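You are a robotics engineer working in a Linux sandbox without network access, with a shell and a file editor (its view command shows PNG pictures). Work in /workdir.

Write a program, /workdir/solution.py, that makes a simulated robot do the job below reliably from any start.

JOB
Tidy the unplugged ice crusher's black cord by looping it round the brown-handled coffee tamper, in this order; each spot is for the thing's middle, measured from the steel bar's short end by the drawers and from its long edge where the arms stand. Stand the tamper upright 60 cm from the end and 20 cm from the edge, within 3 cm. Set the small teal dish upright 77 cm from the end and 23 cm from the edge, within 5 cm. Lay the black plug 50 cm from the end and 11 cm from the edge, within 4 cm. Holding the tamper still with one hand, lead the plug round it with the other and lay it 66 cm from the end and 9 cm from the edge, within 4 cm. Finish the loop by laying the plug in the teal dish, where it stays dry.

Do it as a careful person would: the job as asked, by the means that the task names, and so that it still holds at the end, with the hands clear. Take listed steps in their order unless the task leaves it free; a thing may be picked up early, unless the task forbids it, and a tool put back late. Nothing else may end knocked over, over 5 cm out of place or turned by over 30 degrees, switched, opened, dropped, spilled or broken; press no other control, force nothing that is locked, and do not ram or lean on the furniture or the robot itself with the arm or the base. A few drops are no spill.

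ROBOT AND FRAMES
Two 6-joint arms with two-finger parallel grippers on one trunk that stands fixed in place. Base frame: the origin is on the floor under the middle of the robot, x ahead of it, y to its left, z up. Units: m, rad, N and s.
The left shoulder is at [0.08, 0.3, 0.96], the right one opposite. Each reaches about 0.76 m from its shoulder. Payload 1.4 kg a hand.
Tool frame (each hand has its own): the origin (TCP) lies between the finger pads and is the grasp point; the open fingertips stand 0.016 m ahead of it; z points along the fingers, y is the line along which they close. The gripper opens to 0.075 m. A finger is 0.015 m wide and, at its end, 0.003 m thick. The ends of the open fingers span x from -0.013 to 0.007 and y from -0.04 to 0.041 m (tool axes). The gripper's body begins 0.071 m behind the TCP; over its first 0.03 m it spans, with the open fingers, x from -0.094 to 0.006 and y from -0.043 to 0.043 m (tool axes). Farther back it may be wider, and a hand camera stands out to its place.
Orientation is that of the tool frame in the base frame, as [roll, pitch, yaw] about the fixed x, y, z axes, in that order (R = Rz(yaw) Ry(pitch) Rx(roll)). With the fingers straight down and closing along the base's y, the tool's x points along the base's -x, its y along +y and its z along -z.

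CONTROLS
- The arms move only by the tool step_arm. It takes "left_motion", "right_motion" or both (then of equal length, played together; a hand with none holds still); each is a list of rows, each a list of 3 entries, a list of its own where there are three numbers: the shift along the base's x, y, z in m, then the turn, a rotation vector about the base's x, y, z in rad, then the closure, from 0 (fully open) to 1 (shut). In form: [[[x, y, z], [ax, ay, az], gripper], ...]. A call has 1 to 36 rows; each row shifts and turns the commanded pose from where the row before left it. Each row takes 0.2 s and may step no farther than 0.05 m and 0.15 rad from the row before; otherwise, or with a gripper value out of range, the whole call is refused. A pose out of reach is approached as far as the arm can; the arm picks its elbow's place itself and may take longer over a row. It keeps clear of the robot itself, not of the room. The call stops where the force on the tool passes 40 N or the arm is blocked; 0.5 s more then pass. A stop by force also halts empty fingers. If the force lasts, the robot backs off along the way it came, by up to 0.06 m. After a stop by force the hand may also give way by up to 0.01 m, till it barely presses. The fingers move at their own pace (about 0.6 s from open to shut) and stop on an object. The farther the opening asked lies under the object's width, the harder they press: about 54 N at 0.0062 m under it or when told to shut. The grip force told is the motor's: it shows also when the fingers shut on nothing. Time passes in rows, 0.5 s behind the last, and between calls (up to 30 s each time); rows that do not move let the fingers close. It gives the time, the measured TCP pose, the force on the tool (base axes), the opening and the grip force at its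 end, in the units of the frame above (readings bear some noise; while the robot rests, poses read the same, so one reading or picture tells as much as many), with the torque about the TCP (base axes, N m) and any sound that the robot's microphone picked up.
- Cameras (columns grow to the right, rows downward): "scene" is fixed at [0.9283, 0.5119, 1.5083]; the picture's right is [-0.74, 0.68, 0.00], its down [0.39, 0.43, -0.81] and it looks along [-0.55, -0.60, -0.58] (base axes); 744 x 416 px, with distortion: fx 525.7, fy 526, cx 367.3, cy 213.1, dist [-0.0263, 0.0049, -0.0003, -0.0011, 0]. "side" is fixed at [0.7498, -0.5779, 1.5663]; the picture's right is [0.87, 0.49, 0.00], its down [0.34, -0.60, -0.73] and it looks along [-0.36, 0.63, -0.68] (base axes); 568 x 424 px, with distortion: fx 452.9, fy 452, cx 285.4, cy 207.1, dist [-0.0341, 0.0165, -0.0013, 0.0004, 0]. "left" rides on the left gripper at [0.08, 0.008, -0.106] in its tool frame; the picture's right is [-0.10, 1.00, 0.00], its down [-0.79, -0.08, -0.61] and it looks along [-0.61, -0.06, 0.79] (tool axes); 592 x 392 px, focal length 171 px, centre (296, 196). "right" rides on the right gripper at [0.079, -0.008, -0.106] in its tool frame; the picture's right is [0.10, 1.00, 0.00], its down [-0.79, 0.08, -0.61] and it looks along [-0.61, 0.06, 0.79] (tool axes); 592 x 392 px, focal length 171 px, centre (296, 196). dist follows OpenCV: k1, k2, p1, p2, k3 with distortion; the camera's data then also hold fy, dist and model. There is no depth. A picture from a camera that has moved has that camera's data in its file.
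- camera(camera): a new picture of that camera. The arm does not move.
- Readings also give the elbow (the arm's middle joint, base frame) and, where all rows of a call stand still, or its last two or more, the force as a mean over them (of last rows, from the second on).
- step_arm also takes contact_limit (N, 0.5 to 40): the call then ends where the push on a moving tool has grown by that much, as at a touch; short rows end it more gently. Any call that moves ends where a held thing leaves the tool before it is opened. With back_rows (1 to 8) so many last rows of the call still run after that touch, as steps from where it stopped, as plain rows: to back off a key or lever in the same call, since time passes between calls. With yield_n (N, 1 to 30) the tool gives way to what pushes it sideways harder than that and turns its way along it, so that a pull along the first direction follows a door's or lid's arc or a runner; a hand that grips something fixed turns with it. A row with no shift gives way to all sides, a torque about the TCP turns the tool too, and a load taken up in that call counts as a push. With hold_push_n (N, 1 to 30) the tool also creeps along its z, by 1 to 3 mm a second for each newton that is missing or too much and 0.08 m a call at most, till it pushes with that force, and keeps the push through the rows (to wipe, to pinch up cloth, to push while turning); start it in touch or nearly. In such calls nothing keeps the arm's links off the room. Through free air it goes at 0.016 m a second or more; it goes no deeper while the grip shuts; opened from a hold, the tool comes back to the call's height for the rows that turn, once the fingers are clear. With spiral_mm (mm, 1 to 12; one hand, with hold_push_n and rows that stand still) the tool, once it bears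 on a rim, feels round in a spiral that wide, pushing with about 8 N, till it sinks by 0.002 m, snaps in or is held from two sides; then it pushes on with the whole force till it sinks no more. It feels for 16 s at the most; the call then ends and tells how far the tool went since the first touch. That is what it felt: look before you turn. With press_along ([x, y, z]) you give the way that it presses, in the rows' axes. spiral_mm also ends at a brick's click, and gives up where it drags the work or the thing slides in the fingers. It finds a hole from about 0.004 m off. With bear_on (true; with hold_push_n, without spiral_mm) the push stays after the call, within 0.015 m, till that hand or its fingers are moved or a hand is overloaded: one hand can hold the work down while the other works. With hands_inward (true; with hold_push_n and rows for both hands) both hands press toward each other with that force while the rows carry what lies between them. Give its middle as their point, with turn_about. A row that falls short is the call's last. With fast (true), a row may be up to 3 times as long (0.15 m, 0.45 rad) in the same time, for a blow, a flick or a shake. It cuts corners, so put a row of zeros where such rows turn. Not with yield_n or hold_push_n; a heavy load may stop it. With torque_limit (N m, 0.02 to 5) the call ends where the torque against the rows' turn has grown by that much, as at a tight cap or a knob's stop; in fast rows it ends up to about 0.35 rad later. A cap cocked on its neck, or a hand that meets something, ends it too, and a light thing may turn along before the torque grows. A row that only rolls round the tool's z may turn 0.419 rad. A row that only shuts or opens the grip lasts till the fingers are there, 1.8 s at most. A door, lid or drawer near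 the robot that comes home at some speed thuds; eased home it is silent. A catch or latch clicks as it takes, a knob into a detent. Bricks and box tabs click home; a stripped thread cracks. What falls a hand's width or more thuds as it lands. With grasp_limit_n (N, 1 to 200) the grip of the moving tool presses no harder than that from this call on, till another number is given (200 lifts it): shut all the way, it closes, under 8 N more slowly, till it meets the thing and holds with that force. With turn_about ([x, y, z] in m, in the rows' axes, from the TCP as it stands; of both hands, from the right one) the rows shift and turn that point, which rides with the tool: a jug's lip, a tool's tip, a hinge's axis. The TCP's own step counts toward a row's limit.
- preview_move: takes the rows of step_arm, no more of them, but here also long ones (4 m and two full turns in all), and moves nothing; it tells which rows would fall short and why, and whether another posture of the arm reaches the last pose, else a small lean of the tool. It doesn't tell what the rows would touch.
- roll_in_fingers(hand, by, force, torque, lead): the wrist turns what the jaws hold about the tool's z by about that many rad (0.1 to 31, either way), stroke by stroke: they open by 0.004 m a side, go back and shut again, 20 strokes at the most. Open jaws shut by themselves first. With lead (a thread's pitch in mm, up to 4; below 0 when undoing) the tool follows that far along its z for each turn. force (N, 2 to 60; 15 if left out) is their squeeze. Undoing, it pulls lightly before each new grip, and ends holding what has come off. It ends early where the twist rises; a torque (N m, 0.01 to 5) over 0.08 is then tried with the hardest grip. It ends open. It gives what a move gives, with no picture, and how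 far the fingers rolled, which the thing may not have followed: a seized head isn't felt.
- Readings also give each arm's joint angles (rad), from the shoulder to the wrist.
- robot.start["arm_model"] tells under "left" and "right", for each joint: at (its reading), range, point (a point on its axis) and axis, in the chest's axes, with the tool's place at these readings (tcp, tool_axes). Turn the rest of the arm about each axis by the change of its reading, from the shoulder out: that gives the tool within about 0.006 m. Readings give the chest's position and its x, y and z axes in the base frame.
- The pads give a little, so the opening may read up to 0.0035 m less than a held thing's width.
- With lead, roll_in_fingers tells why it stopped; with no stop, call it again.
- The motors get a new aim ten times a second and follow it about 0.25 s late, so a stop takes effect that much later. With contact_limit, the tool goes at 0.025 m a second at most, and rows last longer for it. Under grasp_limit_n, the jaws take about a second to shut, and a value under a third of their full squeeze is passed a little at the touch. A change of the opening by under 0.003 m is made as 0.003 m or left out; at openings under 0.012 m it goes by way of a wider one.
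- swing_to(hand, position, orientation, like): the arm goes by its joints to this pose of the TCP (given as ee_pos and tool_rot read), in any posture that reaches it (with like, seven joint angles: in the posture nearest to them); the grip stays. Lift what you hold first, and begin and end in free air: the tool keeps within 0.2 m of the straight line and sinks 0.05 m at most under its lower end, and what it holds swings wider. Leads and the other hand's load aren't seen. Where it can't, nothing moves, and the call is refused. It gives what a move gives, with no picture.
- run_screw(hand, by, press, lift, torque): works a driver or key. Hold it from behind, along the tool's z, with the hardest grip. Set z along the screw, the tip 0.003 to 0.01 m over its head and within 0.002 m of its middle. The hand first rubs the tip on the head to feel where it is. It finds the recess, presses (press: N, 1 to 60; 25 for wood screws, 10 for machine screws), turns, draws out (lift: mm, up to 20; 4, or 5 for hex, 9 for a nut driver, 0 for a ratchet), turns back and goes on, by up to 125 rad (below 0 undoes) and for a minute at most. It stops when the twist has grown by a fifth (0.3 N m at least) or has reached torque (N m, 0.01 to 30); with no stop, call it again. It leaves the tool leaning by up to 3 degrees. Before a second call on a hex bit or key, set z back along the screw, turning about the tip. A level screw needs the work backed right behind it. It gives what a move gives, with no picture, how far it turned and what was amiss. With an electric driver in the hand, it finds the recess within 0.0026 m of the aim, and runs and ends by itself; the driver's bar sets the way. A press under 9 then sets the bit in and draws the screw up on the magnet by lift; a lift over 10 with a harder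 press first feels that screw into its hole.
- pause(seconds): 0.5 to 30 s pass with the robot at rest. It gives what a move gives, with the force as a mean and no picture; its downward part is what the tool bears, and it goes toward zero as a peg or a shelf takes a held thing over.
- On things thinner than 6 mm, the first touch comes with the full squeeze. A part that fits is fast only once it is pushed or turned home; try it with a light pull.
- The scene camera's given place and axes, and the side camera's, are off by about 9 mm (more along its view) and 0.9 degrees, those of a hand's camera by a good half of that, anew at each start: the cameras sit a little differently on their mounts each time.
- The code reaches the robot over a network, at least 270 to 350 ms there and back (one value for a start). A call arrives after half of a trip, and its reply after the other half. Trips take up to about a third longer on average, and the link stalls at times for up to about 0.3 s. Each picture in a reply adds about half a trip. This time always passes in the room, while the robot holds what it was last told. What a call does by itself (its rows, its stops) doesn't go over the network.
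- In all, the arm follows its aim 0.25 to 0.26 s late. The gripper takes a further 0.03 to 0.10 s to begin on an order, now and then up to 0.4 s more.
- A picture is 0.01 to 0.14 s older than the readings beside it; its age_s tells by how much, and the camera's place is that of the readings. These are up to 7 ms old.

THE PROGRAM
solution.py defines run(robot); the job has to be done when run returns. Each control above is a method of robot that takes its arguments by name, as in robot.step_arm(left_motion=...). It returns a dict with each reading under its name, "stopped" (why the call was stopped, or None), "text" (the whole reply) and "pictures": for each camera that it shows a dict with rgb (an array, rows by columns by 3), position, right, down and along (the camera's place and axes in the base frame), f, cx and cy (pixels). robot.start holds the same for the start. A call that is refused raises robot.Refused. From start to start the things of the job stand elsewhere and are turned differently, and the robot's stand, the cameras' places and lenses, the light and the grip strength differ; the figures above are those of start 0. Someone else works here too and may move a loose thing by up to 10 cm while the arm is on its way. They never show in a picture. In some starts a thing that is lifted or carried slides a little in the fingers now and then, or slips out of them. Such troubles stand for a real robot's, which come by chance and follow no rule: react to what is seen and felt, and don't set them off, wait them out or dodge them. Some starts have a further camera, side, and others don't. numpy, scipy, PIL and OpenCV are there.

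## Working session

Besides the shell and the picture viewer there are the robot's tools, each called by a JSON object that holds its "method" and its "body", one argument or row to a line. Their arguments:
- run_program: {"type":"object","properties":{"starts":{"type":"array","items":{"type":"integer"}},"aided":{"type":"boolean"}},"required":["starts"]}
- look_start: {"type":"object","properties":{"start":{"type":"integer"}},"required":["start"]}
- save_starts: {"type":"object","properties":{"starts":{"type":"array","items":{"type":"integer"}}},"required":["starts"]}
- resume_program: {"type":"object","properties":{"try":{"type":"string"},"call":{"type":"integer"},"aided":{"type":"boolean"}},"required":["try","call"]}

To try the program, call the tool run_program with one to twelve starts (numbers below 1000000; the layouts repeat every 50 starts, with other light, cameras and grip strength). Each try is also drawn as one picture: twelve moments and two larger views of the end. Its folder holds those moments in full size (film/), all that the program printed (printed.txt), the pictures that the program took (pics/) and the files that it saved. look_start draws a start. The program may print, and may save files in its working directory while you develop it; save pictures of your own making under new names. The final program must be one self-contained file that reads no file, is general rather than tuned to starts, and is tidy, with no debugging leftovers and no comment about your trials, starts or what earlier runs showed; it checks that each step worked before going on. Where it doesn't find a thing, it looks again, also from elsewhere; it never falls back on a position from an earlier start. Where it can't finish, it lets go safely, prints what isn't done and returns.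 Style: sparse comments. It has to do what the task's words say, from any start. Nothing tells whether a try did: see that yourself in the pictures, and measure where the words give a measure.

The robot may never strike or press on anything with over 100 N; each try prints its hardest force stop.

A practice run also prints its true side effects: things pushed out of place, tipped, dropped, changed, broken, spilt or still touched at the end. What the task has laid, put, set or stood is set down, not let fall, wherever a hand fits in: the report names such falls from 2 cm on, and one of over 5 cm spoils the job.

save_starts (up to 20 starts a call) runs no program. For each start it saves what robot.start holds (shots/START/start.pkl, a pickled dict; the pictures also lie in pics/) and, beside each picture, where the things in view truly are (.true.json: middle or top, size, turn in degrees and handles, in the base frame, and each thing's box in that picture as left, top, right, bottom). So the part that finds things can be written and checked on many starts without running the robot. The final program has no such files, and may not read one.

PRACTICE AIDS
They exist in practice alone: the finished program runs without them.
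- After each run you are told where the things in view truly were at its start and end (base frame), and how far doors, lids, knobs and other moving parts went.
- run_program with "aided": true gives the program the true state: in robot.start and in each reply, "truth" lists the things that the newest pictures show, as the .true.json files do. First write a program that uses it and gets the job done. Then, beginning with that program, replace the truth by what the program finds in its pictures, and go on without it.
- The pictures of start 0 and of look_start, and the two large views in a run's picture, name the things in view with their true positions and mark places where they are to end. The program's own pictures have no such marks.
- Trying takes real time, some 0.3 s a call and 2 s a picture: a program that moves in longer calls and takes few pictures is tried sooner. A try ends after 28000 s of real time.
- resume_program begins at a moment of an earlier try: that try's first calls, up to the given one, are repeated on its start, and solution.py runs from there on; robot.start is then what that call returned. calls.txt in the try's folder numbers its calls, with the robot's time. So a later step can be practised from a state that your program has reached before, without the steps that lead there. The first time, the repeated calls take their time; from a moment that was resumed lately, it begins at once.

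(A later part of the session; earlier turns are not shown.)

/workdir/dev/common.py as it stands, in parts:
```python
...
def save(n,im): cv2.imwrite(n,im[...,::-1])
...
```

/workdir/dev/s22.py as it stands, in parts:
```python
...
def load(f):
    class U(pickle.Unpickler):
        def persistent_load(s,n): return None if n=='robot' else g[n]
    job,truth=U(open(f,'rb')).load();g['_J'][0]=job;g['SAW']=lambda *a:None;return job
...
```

{"method": "run_program", "body": {
  "starts": [460,461,462,463,464,465,466,467,468,469,470,471]
}}

```text
start 460: the program ran to its end; ended at 465 s after 234 calls; force stops 0; side effects: none; picture: runs/061_start460/film.png
truly, at the start (base frame, m): coffee tamper middle [0.483, 0.141, 0.944], turned -159.0 degrees; steel bar top top [0.78, 0.45, 0.9], turned -90.0 degrees; olive dish middle [0.548, 0.298, 0.918], turned -54.0 degrees; ice crusher plug middle [0.675, -0.264, 0.921], turned -111.0 degrees; copper jigger middle [0.5, -0.4, 0.943], turned 90.0 degrees; teaspoon middle [0.492, -0.275, 0.692], turned -78.0 degrees; ice crusher cord middle [0.617, -0.153, 0.915]; juice carton middle [0.512, 0.328, 0.596], turned -89.0 degrees; spoon drawer middle [0.623, -0.4, 0.722], slid to 0.0 (shut 0.0, open 0.46); ice maker flap middle [0.391, 0.665, 0.671], turned to -0.0 degrees (shut 0.0, open 95.0)
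truly, at the end (base frame, m): coffee tamper middle [0.61, -0.092, 0.944], turned 176.0 degrees; steel bar top top [0.78, 0.45, 0.9], turned -90.0 degrees; olive dish middle [0.632, 0.09, 0.918], turned -51.0 degrees; ice crusher plug middle [0.633, 0.082, 0.925], turned -4.0 degrees; copper jigger middle [0.5, -0.4, 0.943], turned 90.0 degrees; ice crusher cord middle [0.606, -0.078, 0.928]; lid middle [0.515, 0.238, 0.711], turned -92.0 degrees
truly, parts that move: spoon drawer slides from 0 (shut) to 460 (open) mm: 0 at the start, 0 to 0 on the way, 0 at the end; ice maker flap turns from 0 (shut) to 95 (open) degrees: -0 at the start, -0 to -0 on the way, -0 at the end; ice crusher hopper drawer slides from 0 (shut) to 170 (open) mm: 0 at the start, 0 to 0 on the way, 0 at the end
Done: stand the tamper; the tamper is 59.7 cm from the end and 20.3 cm from the edge
Done: set the dish; the dish is 77.8 cm from the end and 22.4 cm from the edge
Done: lay the plug on its first spot; the plug is 49.5 cm from the end and 11.4 cm from the edge
Done: lead it round the tamper; the plug is 66.8 cm from the end and 8.8 cm from the edge
Done: finish the loop; the dish is 78.1 cm from the end and 22.4 cm from the edge

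start 461: the program ran to its end; ended at 471 s after 222 calls; force stops 0; side effects: none; picture: runs/061_start461/film.png
truly, at the start (base frame, m): coffee tamper middle [0.462, 0.013, 0.944], turned -62.0 degrees; steel bar top top [0.73, 0.45, 0.9], turned -90.0 degrees; olive dish middle [0.431, 0.234, 0.918], turned 160.0 degrees; ice crusher plug middle [0.549, -0.175, 0.921], turned 104.0 degrees; copper jigger middle [0.45, -0.4, 0.943], turned 90.0 degrees; spoon drawer middle [0.573, -0.4, 0.722], slid to 0.0 (shut 0.0, open 0.46); ice crusher cord middle [0.631, -0.086, 0.913]; juice cupboard door middle [0.36, 0.139, 0.474], turned to 0.0 degrees (shut 0.0, open 105.0)
truly, at the end (base frame, m): coffee tamper middle [0.559, -0.092, 0.944], turned -46.0 degrees; steel bar top top [0.73, 0.45, 0.9], turned -90.0 degrees; olive dish middle [0.585, 0.085, 0.918], turned 164.0 degrees; ice crusher plug middle [0.58, 0.094, 0.925], turned -60.0 degrees; copper jigger middle [0.45, -0.4, 0.943], turned 90.0 degrees; ice crusher cord middle [0.561, -0.08, 0.936]; teaspoon middle [0.442, -0.275, 0.692], turned -78.0 degrees
truly, parts that move: spoon drawer slides from 0 (shut) to 460 (open) mm: 0 at the start, 0 to 0 on the way, 0 at the end; juice cupboard door turns from 0 (shut) to 105 (open) degrees: 0 at the start, 0 to 0 on the way, 0 at the end; ice crusher hopper drawer slides from 0 (shut) to 170 (open) mm: 0 at the start, 0 to 0 on the way, 0 at the end; napkin drawer slides from 0 (shut) to 460 (open) mm: 0 at the start, 0 to 0 on the way, 0 at the end
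Done: stand the tamper; the tamper is 60.0 cm from the end and 20.3 cm from the edge
Done: set the dish; the dish is 77.9 cm from the end and 22.8 cm from the edge
Done: lay the plug on its first spot; the plug is 49.2 cm from the end and 11.7 cm from the edge
Done: lead it round the tamper; the plug is 67.0 cm from the end and 8.9 cm from the edge
Done: finish the loop; the dish is 78.3 cm from the end and 23.0 cm from the edge

start 462: the program ran to its end; ended at 572 s after 283 calls; force stops 0; side effects: olive dish tipped; olive dish is still touched; picture: runs/061_start462/film.png
truly, at the start (base frame, m): coffee tamper middle [0.49, -0.011, 0.944], turned -141.0 degrees; steel bar top top [0.78, 0.45, 0.9], turned -90.0 degrees; olive dish middle [0.618, 0.172, 0.918], turned -47.0 degrees; ice crusher plug middle [0.659, -0.305, 0.919], turned 83.0 degrees; copper jigger middle [0.5, -0.4, 0.943], turned 90.0 degrees; juice carton middle [0.512, 0.328, 0.596], turned -89.0 degrees; spoon drawer middle [0.623, -0.4, 0.722], slid to 0.0 (shut 0.0, open 0.46); juice carton middle [0.515, 0.238, 0.596], turned -92.0 degrees; ice crusher cord middle [0.703, -0.234, 0.953]; juice carton middle [0.512, 0.121, 0.596], turned -93.0 degrees; ice maker flap middle [0.391, 0.665, 0.671], turned to -0.0 degrees (shut 0.0, open 95.0)
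truly, at the end (base frame, m): coffee tamper middle [0.609, -0.091, 0.944], turned -142.0 degrees; steel bar top top [0.78, 0.45, 0.9], turned -90.0 degrees; olive dish middle [0.312, 0.341, 1.075], turned 30.0 degrees; ice crusher plug middle [0.53, 0.029, 0.919], turned -18.0 degrees; copper jigger middle [0.5, -0.4, 0.943], turned 90.0 degrees; ice crusher cord middle [0.585, -0.081, 0.954]; lid middle [0.512, 0.328, 0.711], turned -89.0 degrees; lid middle [0.515, 0.238, 0.711], turned -92.0 degrees
truly, parts that move: spoon drawer slides from 0 (shut) to 460 (open) mm: 0 at the start, 0 to 0 on the way, 0 at the end; ice maker flap turns from 0 (shut) to 95 (open) degrees: -0 at the start, -0 to -0 on the way, -0 at the end; ice crusher hopper drawer slides from 0 (shut) to 170 (open) mm: 0 at the start, 0 to 0 on the way, 0 at the end; napkin drawer slides from 0 (shut) to 460 (open) mm: 0 at the start, 0 to 0 on the way, 0 at the end
Done: stand the tamper; the tamper is 59.6 cm from the end and 20.4 cm from the edge
Done: set the dish; the dish is 78.2 cm from the end and 23.1 cm from the edge
Done: lay the plug on its first spot; the plug is 48.7 cm from the end and 12.1 cm from the edge
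Done: lead it round the tamper; the plug is 66.5 cm from the end and 10.5 cm from the edge
Stopped: the dish is not to be seen where it can be taken
Stopped: the dish was not found
Stopped: the dish was not found
Not done: finish the loop

start 463: the program ran to its end; ended at 450 s after 227 calls; force stops 0; side effects: none; picture: runs/061_start463/film.png
truly, at the start (base frame, m): coffee tamper middle [0.454, -0.014, 0.944], turned -166.0 degrees; steel bar top top [0.73, 0.45, 0.9], turned -90.0 degrees; olive dish middle [0.459, 0.226, 0.918], turned -86.0 degrees; ice crusher plug middle [0.578, -0.263, 0.921], turned 135.0 degrees; copper jigger middle [0.45, -0.4, 0.943], turned 90.0 degrees; spoon drawer middle [0.573, -0.4, 0.722], slid to 0.0 (shut 0.0, open 0.46); ice crusher cord middle [0.617, -0.126, 0.916]; ice maker flap middle [0.341, 0.665, 0.671], turned to -0.0 degrees (shut 0.0, open 95.0); juice cupboard door middle [0.36, 0.139, 0.474], turned to 0.0 degrees (shut 0.0, open 105.0)
truly, at the end (base frame, m): coffee tamper middle [0.564, -0.101, 0.944], turned 168.0 degrees; steel bar top top [0.73, 0.45, 0.9], turned -90.0 degrees; olive dish middle [0.578, 0.074, 0.918], turned -98.0 degrees; ice crusher plug middle [0.571, 0.072, 0.925], turned -50.0 degrees; copper jigger middle [0.45, -0.4, 0.943], turned 90.0 degrees; ice crusher cord middle [0.556, -0.089, 0.938]; teaspoon middle [0.442, -0.275, 0.692], turned -78.0 degrees
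truly, parts that move: spoon drawer slides from 0 (shut) to 460 (open) mm: 0 at the start, 0 to 0 on the way, 0 at the end; ice maker flap turns from 0 (shut) to 95 (open) degrees: -0 at the start, -0 to -0 on the way, -0 at the end; juice cupboard door turns from 0 (shut) to 105 (open) degrees: 0 at the start, 0 to 0 on the way, 0 at the end; ice crusher hopper drawer slides from 0 (shut) to 170 (open) mm: 0 at the start, 0 to 0 on the way, 0 at the end; ice crusher switch turns from 0 (shut) to 44 (open) degrees: -0 at the start, -0 to -0 on the way, -0 at the end; napkin drawer slides from 0 (shut) to 460 (open) mm: 0 at the start, 0 to 0 on the way, 0 at the end
Done: stand the tamper; the tamper is 59.4 cm from the end and 20.3 cm from the edge
Done: set the dish; the dish is 77.3 cm from the end and 22.9 cm from the edge
Done: lay the plug on its first spot; the plug is 50.9 cm from the end and 12.6 cm from the edge
Done: lead it round the tamper; the plug is 65.3 cm from the end and 7.1 cm from the edge
Done: finish the loop; the dish is 77.2 cm from the end and 22.1 cm from the edge

start 464: the program ran to its end; ended at 467 s after 229 calls; force stops 0; side effects: none; picture: runs/061_start464/film.png
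truly, at the start (base frame, m): coffee tamper middle [0.537, 0.003, 0.944], turned -141.0 degrees; steel bar top top [0.78, 0.45, 0.9], turned -90.0 degrees; olive dish middle [0.46, 0.186, 0.918], turned -173.0 degrees; ice crusher plug middle [0.598, -0.339, 0.921], turned -114.0 degrees; copper jigger middle [0.5, -0.4, 0.943], turned 90.0 degrees; ice crusher cord middle [0.585, -0.192, 0.915]; spoon drawer middle [0.623, -0.4, 0.722], slid to 0.0 (shut 0.0, open 0.46); ice maker flap middle [0.391, 0.665, 0.671], turned to -0.0 degrees (shut 0.0, open 95.0)
truly, at the end (base frame, m): coffee tamper middle [0.605, -0.09, 0.944], turned -134.0 degrees; steel bar top top [0.78, 0.45, 0.9], turned -90.0 degrees; olive dish middle [0.632, 0.089, 0.918], turned -159.0 degrees; ice crusher plug middle [0.63, 0.09, 0.926], turned -118.0 degrees; copper jigger middle [0.5, -0.4, 0.943], turned 90.0 degrees; ice crusher cord middle [0.61, -0.087, 0.919]
truly, parts that move: spoon drawer slides from 0 (shut) to 460 (open) mm: 0 at the start, 0 to 0 on the way, 0 at the end; ice maker flap turns from 0 (shut) to 95 (open) degrees: -0 at the start, -0 to -0 on the way, -0 at the end; ice crusher hopper drawer slides from 0 (shut) to 170 (open) mm: 0 at the start, 0 to 0 on the way, 0 at the end; ice crusher switch turns from 0 (shut) to 44 (open) degrees: -0 at the start, -0 to -0 on the way, -0 at the end
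Done: stand the tamper; the tamper is 60.0 cm from the end and 20.4 cm from the edge
Done: set the dish; the dish is 77.8 cm from the end and 22.9 cm from the edge
Done: lay the plug on its first spot; the plug is 49.6 cm from the end and 11.9 cm from the edge
Done: lead it round the tamper; the plug is 66.8 cm from the end and 8.1 cm from the edge
Done: finish the loop; the dish is 77.9 cm from the end and 22.8 cm from the edge

start 465: the program ran to its end; ended at 1156 s after 526 calls; force stops 0; side effects: none; picture: runs/061_start465/film.png
truly, at the start (base frame, m): coffee tamper middle [0.454, -0.013, 0.944], turned 99.0 degrees; steel bar top top [0.78, 0.4, 0.9], turned -90.0 degrees; olive dish middle [0.664, 0.172, 0.918], turned 95.0 degrees; ice crusher plug middle [0.494, -0.329, 0.921], turned 33.0 degrees; copper jigger middle [0.5, -0.45, 0.943], turned 90.0 degrees; ice crusher cord middle [0.648, -0.334, 0.916]; juice carton middle [0.512, 0.278, 0.596], turned -89.0 degrees; juice carton middle [0.515, 0.188, 0.596], turned -92.0 degrees; spoon drawer middle [0.623, -0.45, 0.722], slid to 0.0 (shut 0.0, open 0.46); ice maker flap middle [0.391, 0.615, 0.671], turned to -0.0 degrees (shut 0.0, open 95.0)
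truly, at the end (base frame, m): coffee tamper middle [0.605, -0.151, 0.944], turned 92.0 degrees; steel bar top top [0.78, 0.4, 0.9], turned -90.0 degrees; olive dish middle [0.634, 0.025, 0.918], turned 101.0 degrees; ice crusher plug middle [0.625, 0.024, 0.93], turned -150.0 degrees; copper jigger middle [0.5, -0.45, 0.943], turned 90.0 degrees; ice crusher cord middle [0.605, -0.142, 0.931]; lid middle [0.512, 0.278, 0.711], turned -89.0 degrees
truly, parts that move: spoon drawer slides from 0 (shut) to 460 (open) mm: 0 at the start, 0 to 0 on the way, 0 at the end; ice maker flap turns from 0 (shut) to 95 (open) degrees: -0 at the start, -0 to -0 on the way, -0 at the end; ice crusher hopper drawer slides from 0 (shut) to 170 (open) mm: 0 at the start, 0 to 0 on the way, 0 at the end
Stopped: the plug is not to be seen where it can be taken
Stopped: the plug is not to be seen where it can be taken
Done: stand the tamper; the tamper is 59.3 cm from the end and 20.4 cm from the edge
Done: set the dish; the dish is 77.9 cm from the end and 23.2 cm from the edge
Done: lay the plug on its first spot; the plug is 51.5 cm from the end and 10.1 cm from the edge
Done: lead it round the tamper; the plug is 66.2 cm from the end and 6.8 cm from the edge
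Done: finish the loop; the dish is 77.2 cm from the end and 22.6 cm from the edge

start 466: the program ran to its end; ended at 1528 s after 650 calls; force stops 0; side effects: none; picture: runs/061_start466/film.png
truly, at the start (base frame, m): coffee tamper middle [0.504, 0.114, 0.944], turned -2.0 degrees; steel bar top top [0.78, 0.4, 0.9], turned -90.0 degrees; olive dish middle [0.586, 0.256, 0.918], turned 60.0 degrees; ice crusher plug middle [0.634, -0.315, 0.921], turned 115.0 degrees; copper jigger middle [0.5, -0.45, 0.943], turned 90.0 degrees; spoon drawer middle [0.623, -0.45, 0.722], slid to 0.0 (shut 0.0, open 0.46); ice maker flap middle [0.391, 0.615, 0.671], turned to -0.0 degrees (shut 0.0, open 95.0); ice crusher cord middle [0.699, -0.23, 0.962]; juice carton middle [0.512, 0.071, 0.596], turned -93.0 degrees
truly, at the end (base frame, m): coffee tamper middle [0.612, -0.137, 0.944], turned -16.0 degrees; steel bar top top [0.78, 0.4, 0.9], turned -90.0 degrees; olive dish middle [0.62, 0.016, 0.918], turned 70.0 degrees; ice crusher plug middle [0.613, 0.001, 0.95], turned 151.0 degrees; copper jigger middle [0.5, -0.45, 0.943], turned 90.0 degrees; ice crusher cord middle [0.603, -0.115, 0.936]; lid middle [0.512, 0.278, 0.711], turned -89.0 degrees
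truly, parts that move: spoon drawer slides from 0 (shut) to 460 (open) mm: 0 at the start, 0 to 0 on the way, 0 at the end; ice maker flap turns from 0 (shut) to 95 (open) degrees: -0 at the start, -0 to -0 on the way, -0 at the end; ice crusher hopper drawer slides from 0 (shut) to 170 (open) mm: 0 at the start, 0 to 0 on the way, 0 at the end; napkin drawer slides from 0 (shut) to 460 (open) mm: 0 at the start, 0 to 0 on the way, 0 at the end
Done: stand the tamper; the tamper is 59.6 cm from the end and 20.4 cm from the edge
Done: set the dish; the dish is 77.8 cm from the end and 22.8 cm from the edge
Done: lay the plug on its first spot; the plug is 49.1 cm from the end and 11.3 cm from the edge
Stopped: the plug is not to be seen where it can be taken
Done: lead it round the tamper; the plug is 66.5 cm from the end and 9.2 cm from the edge
Done: finish the loop; the dish is 75.5 cm from the end and 21.6 cm from the edge

start 467: the program ran to its end; ended at 564 s after 259 calls; force stops 0; side effects: none; picture: runs/061_start467/film.png
truly, at the start (base frame, m): coffee tamper middle [0.484, -0.064, 0.944], turned -87.0 degrees; steel bar top top [0.73, 0.4, 0.9], turned -90.0 degrees; olive dish middle [0.625, 0.174, 0.918], turned 30.0 degrees; ice crusher plug middle [0.561, -0.307, 0.921], turned -11.0 degrees; copper jigger middle [0.45, -0.45, 0.943], turned 90.0 degrees; ice crusher cord middle [0.632, -0.333, 0.914]; spoon drawer middle [0.573, -0.45, 0.722], slid to 0.0 (shut 0.0, open 0.46); ice maker flap middle [0.341, 0.615, 0.671], turned to -0.0 degrees (shut 0.0, open 95.0)
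truly, at the end (base frame, m): coffee tamper middle [0.558, -0.146, 0.944], turned -85.0 degrees; steel bar top top [0.73, 0.4, 0.9], turned -90.0 degrees; olive dish middle [0.58, 0.034, 0.918], turned 27.0 degrees; ice crusher plug middle [0.579, 0.026, 0.925], turned -40.0 degrees; copper jigger middle [0.45, -0.45, 0.943], turned 90.0 degrees; ice crusher cord middle [0.551, -0.138, 0.922]; teaspoon middle [0.442, -0.325, 0.692], turned -78.0 degrees
truly, parts that move: spoon drawer slides from 0 (shut) to 460 (open) mm: 0 at the start, 0 to 0 on the way, 0 at the end; ice maker flap turns from 0 (shut) to 95 (open) degrees: -0 at the start, -0 to -0 on the way, -0 at the end; ice crusher hopper drawer slides from 0 (shut) to 170 (open) mm: 0 at the start, 0 to 0 on the way, 0 at the end
Done: stand the tamper; the tamper is 59.4 cm from the end and 20.4 cm from the edge
Done: set the dish; the dish is 77.9 cm from the end and 21.9 cm from the edge
Done: lay the plug on its first spot; the plug is 49.2 cm from the end and 11.3 cm from the edge
Done: lead it round the tamper; the plug is 66.2 cm from the end and 8.3 cm from the edge
Done: finish the loop; the dish is 77.6 cm from the end and 21.9 cm from the edge

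start 468: the program ran to its end; ended at 481 s after 231 calls; force stops 0; side effects: none; picture: runs/061_start468/film.png
truly, at the start (base frame, m): coffee tamper middle [0.551, 0.117, 0.944], turned -170.0 degrees; steel bar top top [0.73, 0.45, 0.9], turned -90.0 degrees; olive dish middle [0.533, 0.315, 0.918], turned -118.0 degrees; ice crusher plug middle [0.632, -0.307, 0.921], turned -138.0 degrees; copper jigger middle [0.45, -0.4, 0.943], turned 90.0 degrees; ice crusher cord middle [0.58, -0.163, 0.915]; spoon drawer middle [0.573, -0.4, 0.722], slid to 0.0 (shut 0.0, open 0.46); juice carton middle [0.465, 0.238, 0.596], turned -92.0 degrees; ice maker flap middle [0.341, 0.665, 0.671], turned to -0.0 degrees (shut 0.0, open 95.0); juice cupboard door middle [0.36, 0.139, 0.474], turned to 0.0 degrees (shut 0.0, open 105.0)
truly, at the end (base frame, m): coffee tamper middle [0.558, -0.093, 0.944], turned -177.0 degrees; steel bar top top [0.73, 0.45, 0.9], turned -90.0 degrees; olive dish middle [0.584, 0.086, 0.918], turned -111.0 degrees; ice crusher plug middle [0.58, 0.086, 0.925], turned -53.0 degrees; copper jigger middle [0.445, -0.398, 0.943], turned 97.0 degrees; ice crusher cord middle [0.565, -0.079, 0.943]; teaspoon middle [0.442, -0.275, 0.692], turned -78.0 degrees
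truly, parts that move: spoon drawer slides from 0 (shut) to 460 (open) mm: 0 at the start, 0 to 0 on the way, 0 at the end; ice maker flap turns from 0 (shut) to 95 (open) degrees: -0 at the start, -0 to -0 on the way, -0 at the end; juice cupboard door turns from 0 (shut) to 105 (open) degrees: 0 at the start, 0 to 0 on the way, 0 at the end; ice crusher hopper drawer slides from 0 (shut) to 170 (open) mm: 0 at the start, 0 to 0 on the way, 0 at the end; ice crusher switch turns from 0 (shut) to 44 (open) degrees: -0 at the start, -0 to -0 on the way, -0 at the end; napkin drawer slides from 0 (shut) to 460 (open) mm: 0 at the start, 0 to 0 on the way, 0 at the end
Done: stand the tamper; the tamper is 59.6 cm from the end and 20.6 cm from the edge
Done: set the dish; the dish is 77.9 cm from the end and 23.1 cm from the edge
Done: lay the plug on its first spot; the plug is 49.1 cm from the end and 11.3 cm from the edge
Done: lead it round the tamper; the plug is 66.2 cm from the end and 7.0 cm from the edge
Done: finish the loop; the dish is 78.1 cm from the end and 22.9 cm from the edge

start 469: the program ran to its end; ended at 861 s after 401 calls; force stops 0; side effects: none; picture: runs/061_start469/film.png
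truly, at the start (base frame, m): coffee tamper middle [0.457, 0.027, 0.944], turned 82.0 degrees; steel bar top top [0.78, 0.5, 0.9], turned -90.0 degrees; olive dish middle [0.624, 0.262, 0.918], turned 57.0 degrees; ice crusher plug middle [0.515, -0.242, 0.921], turned -110.0 degrees; copper jigger middle [0.5, -0.35, 0.943], turned 90.0 degrees; ice crusher cord middle [0.56, -0.117, 0.914]; spoon drawer middle [0.623, -0.35, 0.722], slid to 0.0 (shut 0.0, open 0.46); juice cupboard door middle [0.41, 0.189, 0.474], turned to 0.0 degrees (shut 0.0, open 105.0)
truly, at the end (base frame, m): coffee tamper middle [0.603, -0.039, 0.944], turned 83.0 degrees; steel bar top top [0.78, 0.5, 0.9], turned -90.0 degrees; olive dish middle [0.638, 0.138, 0.918], turned 58.0 degrees; ice crusher plug middle [0.644, 0.129, 0.925], turned -8.0 degrees; copper jigger middle [0.5, -0.35, 0.943], turned 90.0 degrees; lid middle [0.515, 0.288, 0.711], turned -92.0 degrees; ice crusher cord middle [0.615, -0.042, 0.948]
truly, parts that move: spoon drawer slides from 0 (shut) to 460 (open) mm: 0 at the start, 0 to 0 on the way, 0 at the end; juice cupboard door turns from 0 (shut) to 105 (open) degrees: 0 at the start, 0 to 0 on the way, 0 at the end; ice crusher hopper drawer slides from 0 (shut) to 170 (open) mm: 0 at the start, 0 to 0 on the way, 0 at the end; napkin drawer slides from 0 (shut) to 460 (open) mm: 0 at the start, 0 to 0 on the way, 0 at the end
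Done: stand the tamper; the tamper is 59.9 cm from the end and 20.0 cm from the edge
Done: set the dish; the dish is 78.0 cm from the end and 22.7 cm from the edge
Done: lay the plug on its first spot; the plug is 49.0 cm from the end and 9.8 cm from the edge
Done: lead it round the tamper; the plug is 65.8 cm from the end and 6.8 cm from the edge
Done: finish the loop; the dish is 78.1 cm from the end and 23.3 cm from the edge

start 470: the program ran to its end; ended at 557 s after 276 calls; force stops 0; side effects: none; picture: runs/061_start470/film.png
truly, at the start (base frame, m): coffee tamper middle [0.502, -0.124, 0.944], turned 15.0 degrees; steel bar top top [0.78, 0.4, 0.9], turned -90.0 degrees; olive dish middle [0.583, 0.275, 0.918], turned 88.0 degrees; ice crusher plug middle [0.642, -0.34, 0.921], turned -46.0 degrees; copper jigger middle [0.5, -0.45, 0.943], turned 90.0 degrees; ice crusher cord middle [0.599, -0.274, 0.913]; spoon drawer middle [0.623, -0.45, 0.722], slid to 0.0 (shut 0.0, open 0.46); ice maker flap middle [0.391, 0.615, 0.671], turned to -0.0 degrees (shut 0.0, open 95.0)
truly, at the end (base frame, m): coffee tamper middle [0.606, -0.143, 0.944], turned 7.0 degrees; steel bar top top [0.78, 0.4, 0.9], turned -90.0 degrees; olive dish middle [0.635, 0.04, 0.918], turned 89.0 degrees; ice crusher plug middle [0.636, 0.037, 0.925], turned -25.0 degrees; copper jigger middle [0.5, -0.45, 0.943], turned 90.0 degrees; ice crusher cord middle [0.616, -0.141, 0.919]; lid middle [0.512, 0.278, 0.711], turned -89.0 degrees
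truly, parts that move: spoon drawer slides from 0 (shut) to 460 (open) mm: 0 at the start, 0 to 0 on the way, 0 at the end; ice maker flap turns from 0 (shut) to 95 (open) degrees: -0 at the start, -0 to -0 on the way, -0 at the end; ice crusher hopper drawer slides from 0 (shut) to 170 (open) mm: 0 at the start, 0 to 0 on the way, 0 at the end; napkin drawer slides from 0 (shut) to 460 (open) mm: 0 at the start, 0 to 0 on the way, 0 at the end
Done: stand the tamper; the tamper is 59.7 cm from the end and 20.4 cm from the edge
Done: set the dish; the dish is 78.1 cm from the end and 22.7 cm from the edge
Done: lay the plug on its first spot; the plug is 49.4 cm from the end and 11.1 cm from the edge
Done: lead it round the tamper; the plug is 65.9 cm from the end and 9.5 cm from the edge
Done: finish the loop; the dish is 78.2 cm from the end and 22.8 cm from the edge

start 471: the program ran to its end; ended at 490 s after 237 calls; force stops 0; side effects: none; picture: runs/061_start471/film.png
truly, at the start (base frame, m): coffee tamper middle [0.491, 0.039, 0.944], turned -160.0 degrees; steel bar top top [0.78, 0.5, 0.9], turned -90.0 degrees; olive dish middle [0.577, 0.276, 0.918], turned 76.0 degrees; ice crusher plug middle [0.654, -0.349, 0.919], turned 22.0 degrees; copper jigger middle [0.5, -0.35, 0.943], turned 90.0 degrees; teaspoon middle [0.492, -0.225, 0.692], turned -78.0 degrees; spoon drawer middle [0.623, -0.35, 0.722], slid to 0.0 (shut 0.0, open 0.46); juice carton middle [0.515, 0.288, 0.596], turned -92.0 degrees; juice carton middle [0.512, 0.378, 0.596], turned -89.0 degrees; juice carton middle [0.512, 0.171, 0.596], turned -93.0 degrees; ice crusher cord middle [0.723, -0.273, 0.91]; juice cupboard door middle [0.41, 0.189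, 0.474], turned to 0.0 degrees (shut 0.0, open 105.0)
truly, at the end (base frame, m): coffee tamper middle [0.605, -0.042, 0.944], turned 166.0 degrees; steel bar top top [0.78, 0.5, 0.9], turned -90.0 degrees; olive dish middle [0.63, 0.141, 0.918], turned 74.0 degrees; ice crusher plug middle [0.637, 0.135, 0.928], turned -36.0 degrees; copper jigger middle [0.5, -0.35, 0.943], turned 90.0 degrees; lid middle [0.515, 0.288, 0.711], turned -92.0 degrees
truly, parts that move: spoon drawer slides from 0 (shut) to 460 (open) mm: 0 at the start, 0 to 0 on the way, 0 at the end; juice cupboard door turns from 0 (shut) to 105 (open) degrees: 0 at the start, 0 to 0 on the way, 0 at the end; ice crusher hopper drawer slides from 0 (shut) to 170 (open) mm: 0 at the start, 0 to 0 on the way, 0 at the end; napkin drawer slides from 0 (shut) to 460 (open) mm: 0 at the start, 0 to 0 on the way, 0 at the end
Done: stand the tamper; the tamper is 59.5 cm from the end and 20.3 cm from the edge
Done: set the dish; the dish is 78.3 cm from the end and 22.7 cm from the edge
Done: lay the plug on its first spot; the plug is 49.2 cm from the end and 10.4 cm from the edge
Done: lead it round the tamper; the plug is 65.0 cm from the end and 7.0 cm from the edge
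Done: finish the loop; the dish is 77.9 cm from the end and 22.9 cm from the edge
```

```bash
cd /workdir; python3 dev/ends.py '061_start46[013-9]' '061_start47[01]'; cp view/m.png view/ends.png; sed -n '225,283p' runs/061_start462/calls.txt | awk '{printf "%s:%s:%s  ", $1,$2,substr($4,1,1)} END{print ""}'; python3 dev/seq.py 061_start462 390 540 1 .18 .74 .2
```

```text
225:457.6:s  226:457.9:c  227:462.1:s  228:462.4:c  229:466.6:s  230:467.0:c  231:472.3:s  232:472.7:c  233:475.3:s  234:475.6:c  235:477.6:s  236:478.0:c  237:480.5:s  238:481.1:c  239:488.0:s  240:489.1:s  241:490.2:s  242:491.8:s  243:493.1:s  244:493.4:c  245:494.1:c  246:498.2:s  247:498.6:c  248:502.0:s  249:506.1:s  250:506.5:c  251:507.1:c  252:511.0:s  253:511.3:c  254:514.7:s  255:518.0:s  256:518.3:c  257:518.9:c  258:522.8:s  259:523.2:c  260:527.0:s  261:530.7:s  262:531.8:s  263:532.9:s  264:534.4:s  265:535.7:s  266:536.2:c  267:536.9:c  268:540.7:s  269:541.1:c  270:544.3:s  271:548.2:s  272:548.5:c  273:549.1:c  274:553.0:s  275:553.4:c  276:556.6:s  277:559.9:s  278:560.2:c  279:560.8:c  280:564.8:s  281:565.2:c  282:568.6:s  283:572.2:s  
62 62
```

View /workdir/view/ends.png

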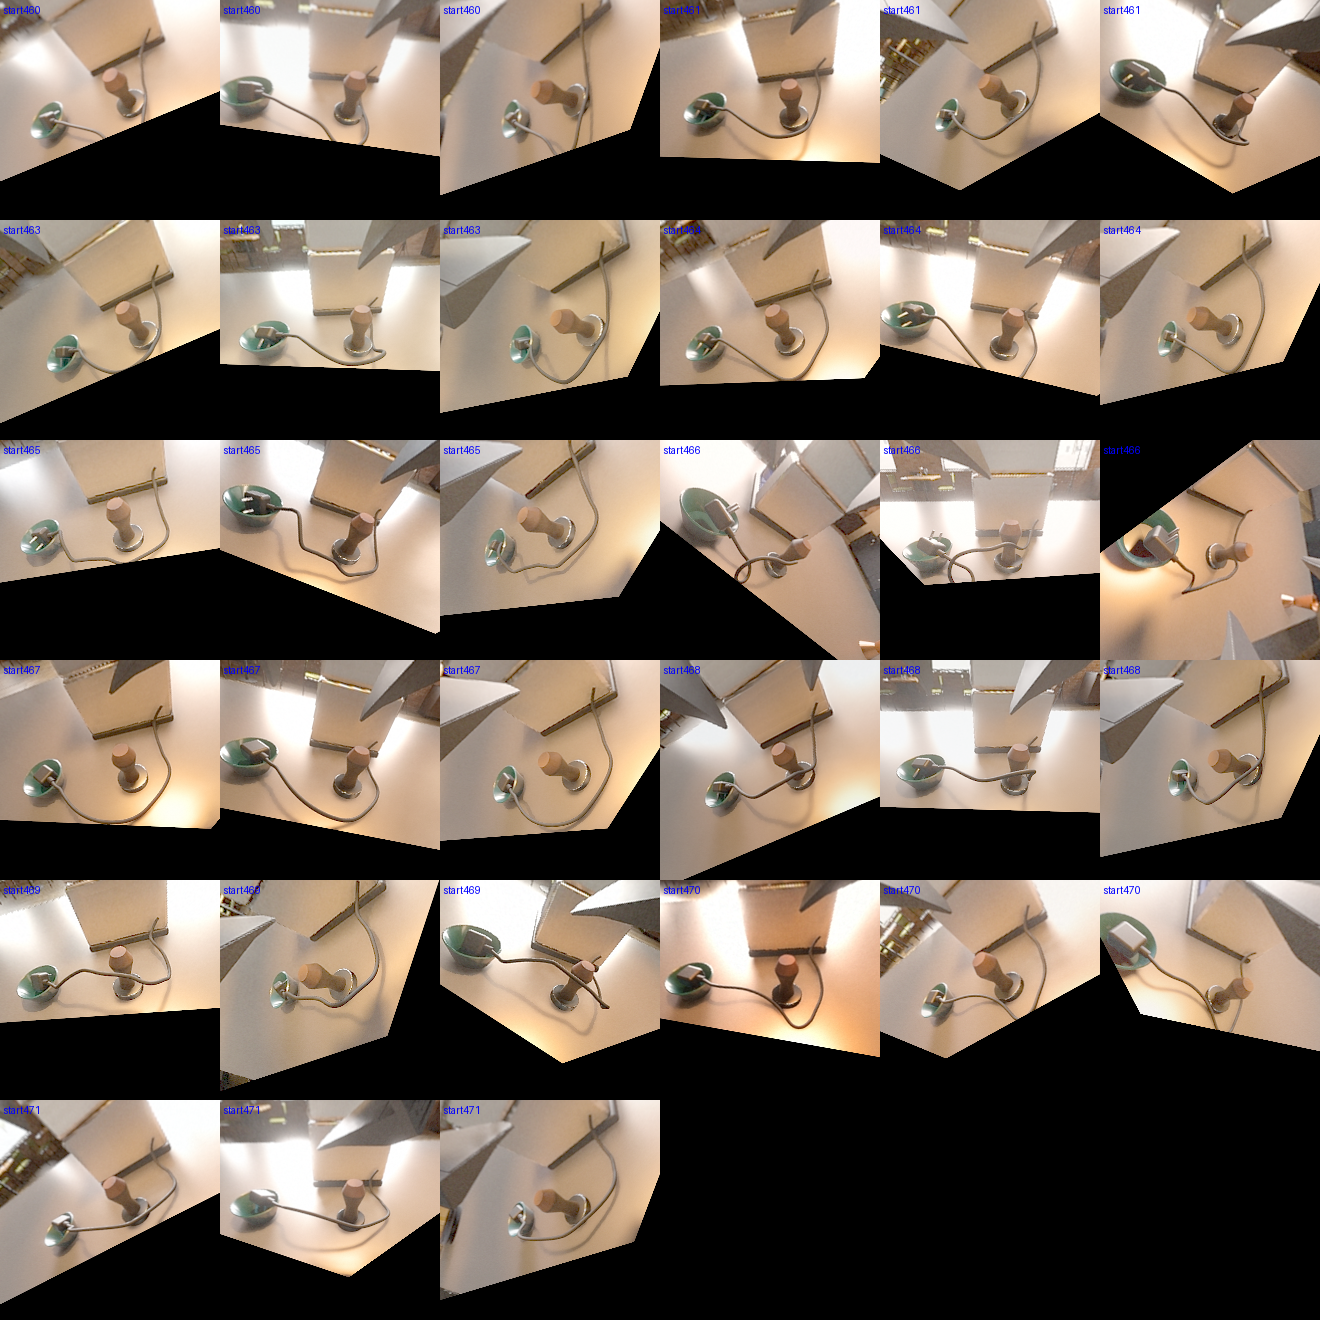

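View /workdir/view/m.png

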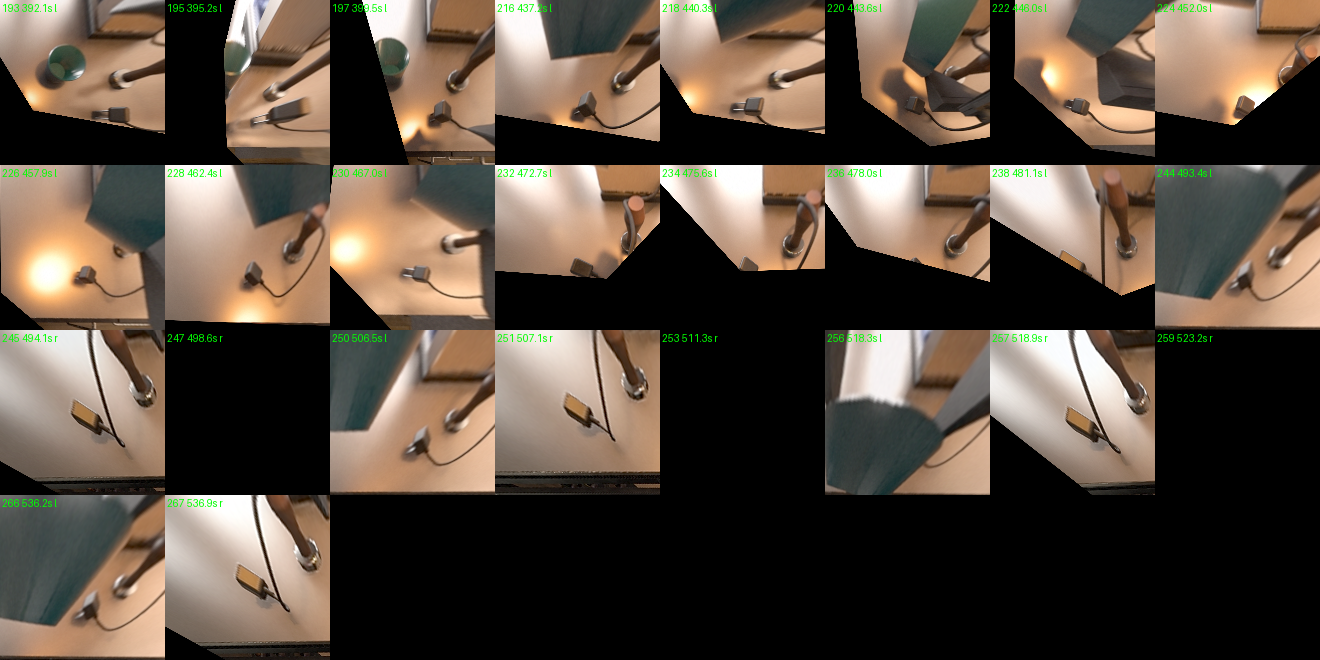

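```bash
cd /workdir; sed -n '196,217p' runs/061_start462/calls.txt | awk '{printf "%s:%s:%s  ", $1,$2,substr($4,1,1)} END{print ""}'; sed -n '190,225p' runs/061_start461/calls.txt | awk '{printf "%s:%s:%s  ", $1,$2,substr($4,1,1)} END{print ""}'; ls runs/061_start462/film; python3 - <<'EOF'
import glob,re,json
from PIL import Image, ImageDraw
import numpy as np
r='runs/061_start462'
ps=sorted(p for p in glob.glob(r+'/pics/*.png') if re.search(r'_(left|right)\.png',p))[2:]
calls=[l.split() for l in open(r+'/calls.txt') if 'camera' in l]
sel=[p for p,c in zip(ps,calls) if int(c[0]) in (197,216,218,220)]+sorted(glob.glob(r+'/film/*.png'))[8:10]
im=Image.new('RGB',(1200,800*3//2))
for i,p in enumerate(sel):
    a=np.asarray(Image.open(p).convert('RGB').resize((600,400)))/255.
    a=Image.fromarray((a**.7*255).astype('uint8'));ImageDraw.Draw(a).text((4,4),p,fill=(0,255,0));im.paste(a,(600*(i%2),400*(i//2)))
    if 'pics' in p: print(json.load(open(p[:-4]+'.json')))
im.save('view/m.png')
EOF
```

```text
196:399.1:s  197:399.5:c  198:402.0:s  199:403.7:s  200:405.2:s  201:406.2:s  202:407.9:s  203:409.2:s  204:411.1:s  205:413.0:s  206:414.9:s  207:416.9:s  208:418.6:s  209:419.7:s  210:421.3:s  211:422.9:s  212:429.3:s  213:431.6:s  214:433.1:s  215:436.9:s  216:437.2:c  217:439.9:s  
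190:404.4:s  191:404.6:c  192:412.5:s  193:412.8:c  194:416.2:s  195:416.6:c  196:419.8:s  197:421.4:s  198:422.8:s  199:424.6:s  200:425.9:s  201:427.8:s  202:429.6:s  203:431.5:s  204:433.2:s  205:434.4:s  206:435.4:s  207:436.9:s  208:438.5:s  209:440.7:s  210:442.3:s  211:446.1:s  212:446.4:c  213:448.4:s  214:448.7:c  215:455.8:s  216:458.7:s  217:459.0:c  218:460.9:s  219:461.2:c  220:463.9:s  221:464.2:c  222:470.6:s  
00_0s.png
01_26s.png
02_60s.png
03_85s.png
04_110s.png
05_144s.png
06_185s.png
07_238s.png
08_299s.png
09_371s.png
10_462s.png
11_572s.png
{'position': [0.4186, 0.0818, 1.0712], 'right': [0.862, 0.2911, 0.4151], 'down': [-0.1418, -0.6476, 0.7487], 'along': [0.4867, -0.7043, -0.5169], 'f': 171.3, 'cx': 296.0, 'cy': 196.0, 'age_s': 0.041}
{'position': [0.4057, 0.1347, 1.0804], 'right': [0.2206, 0.9685, -0.1157], 'down': [0.2707, 0.0532, 0.9612], 'along': [0.9371, -0.2433, -0.2504], 'f': 171.3, 'cx': 296.0, 'cy': 196.0, 'age_s': 0.04}
{'position': [0.5091, 0.2485, 1.0701], 'right': [0.5636, 0.6443, 0.517], 'down': [-0.1626, -0.5271, 0.8341], 'along': [0.8099, -0.5542, -0.1922], 'f': 171.3, 'cx': 296.0, 'cy': 196.0, 'age_s': 0.054}
{'position': [0.5336, 0.1002, 1.0824], 'right': [0.5978, -0.2084, 0.774], 'down': [-0.5451, -0.8136, 0.202], 'along': [0.5877, -0.5427, -0.6], 'f': 171.3, 'cx': 296.0, 'cy': 196.0, 'age_s': 0.038}
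```

View /workdir/view/m.png

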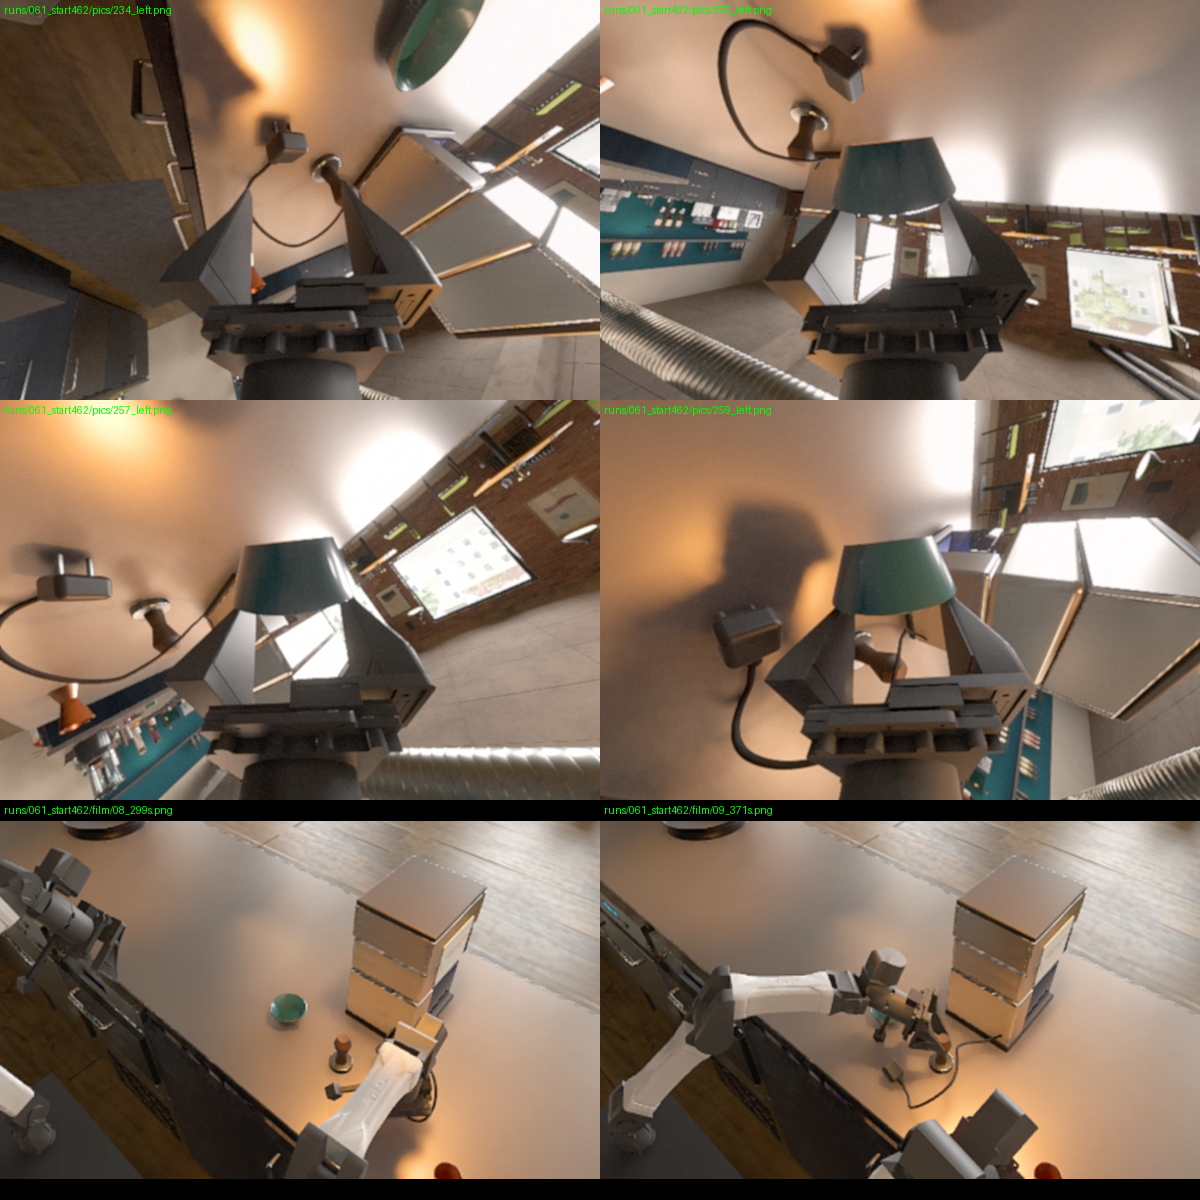

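```bash
cd /workdir; python3 dev/seq.py 061_start466 1080 1530 1 .2 .68 .16; cp view/m.png view/a.png; python3 dev/seq.py 061_start465 70 800 1 .14 .6 .27
```

```text
134 134
117 117
```

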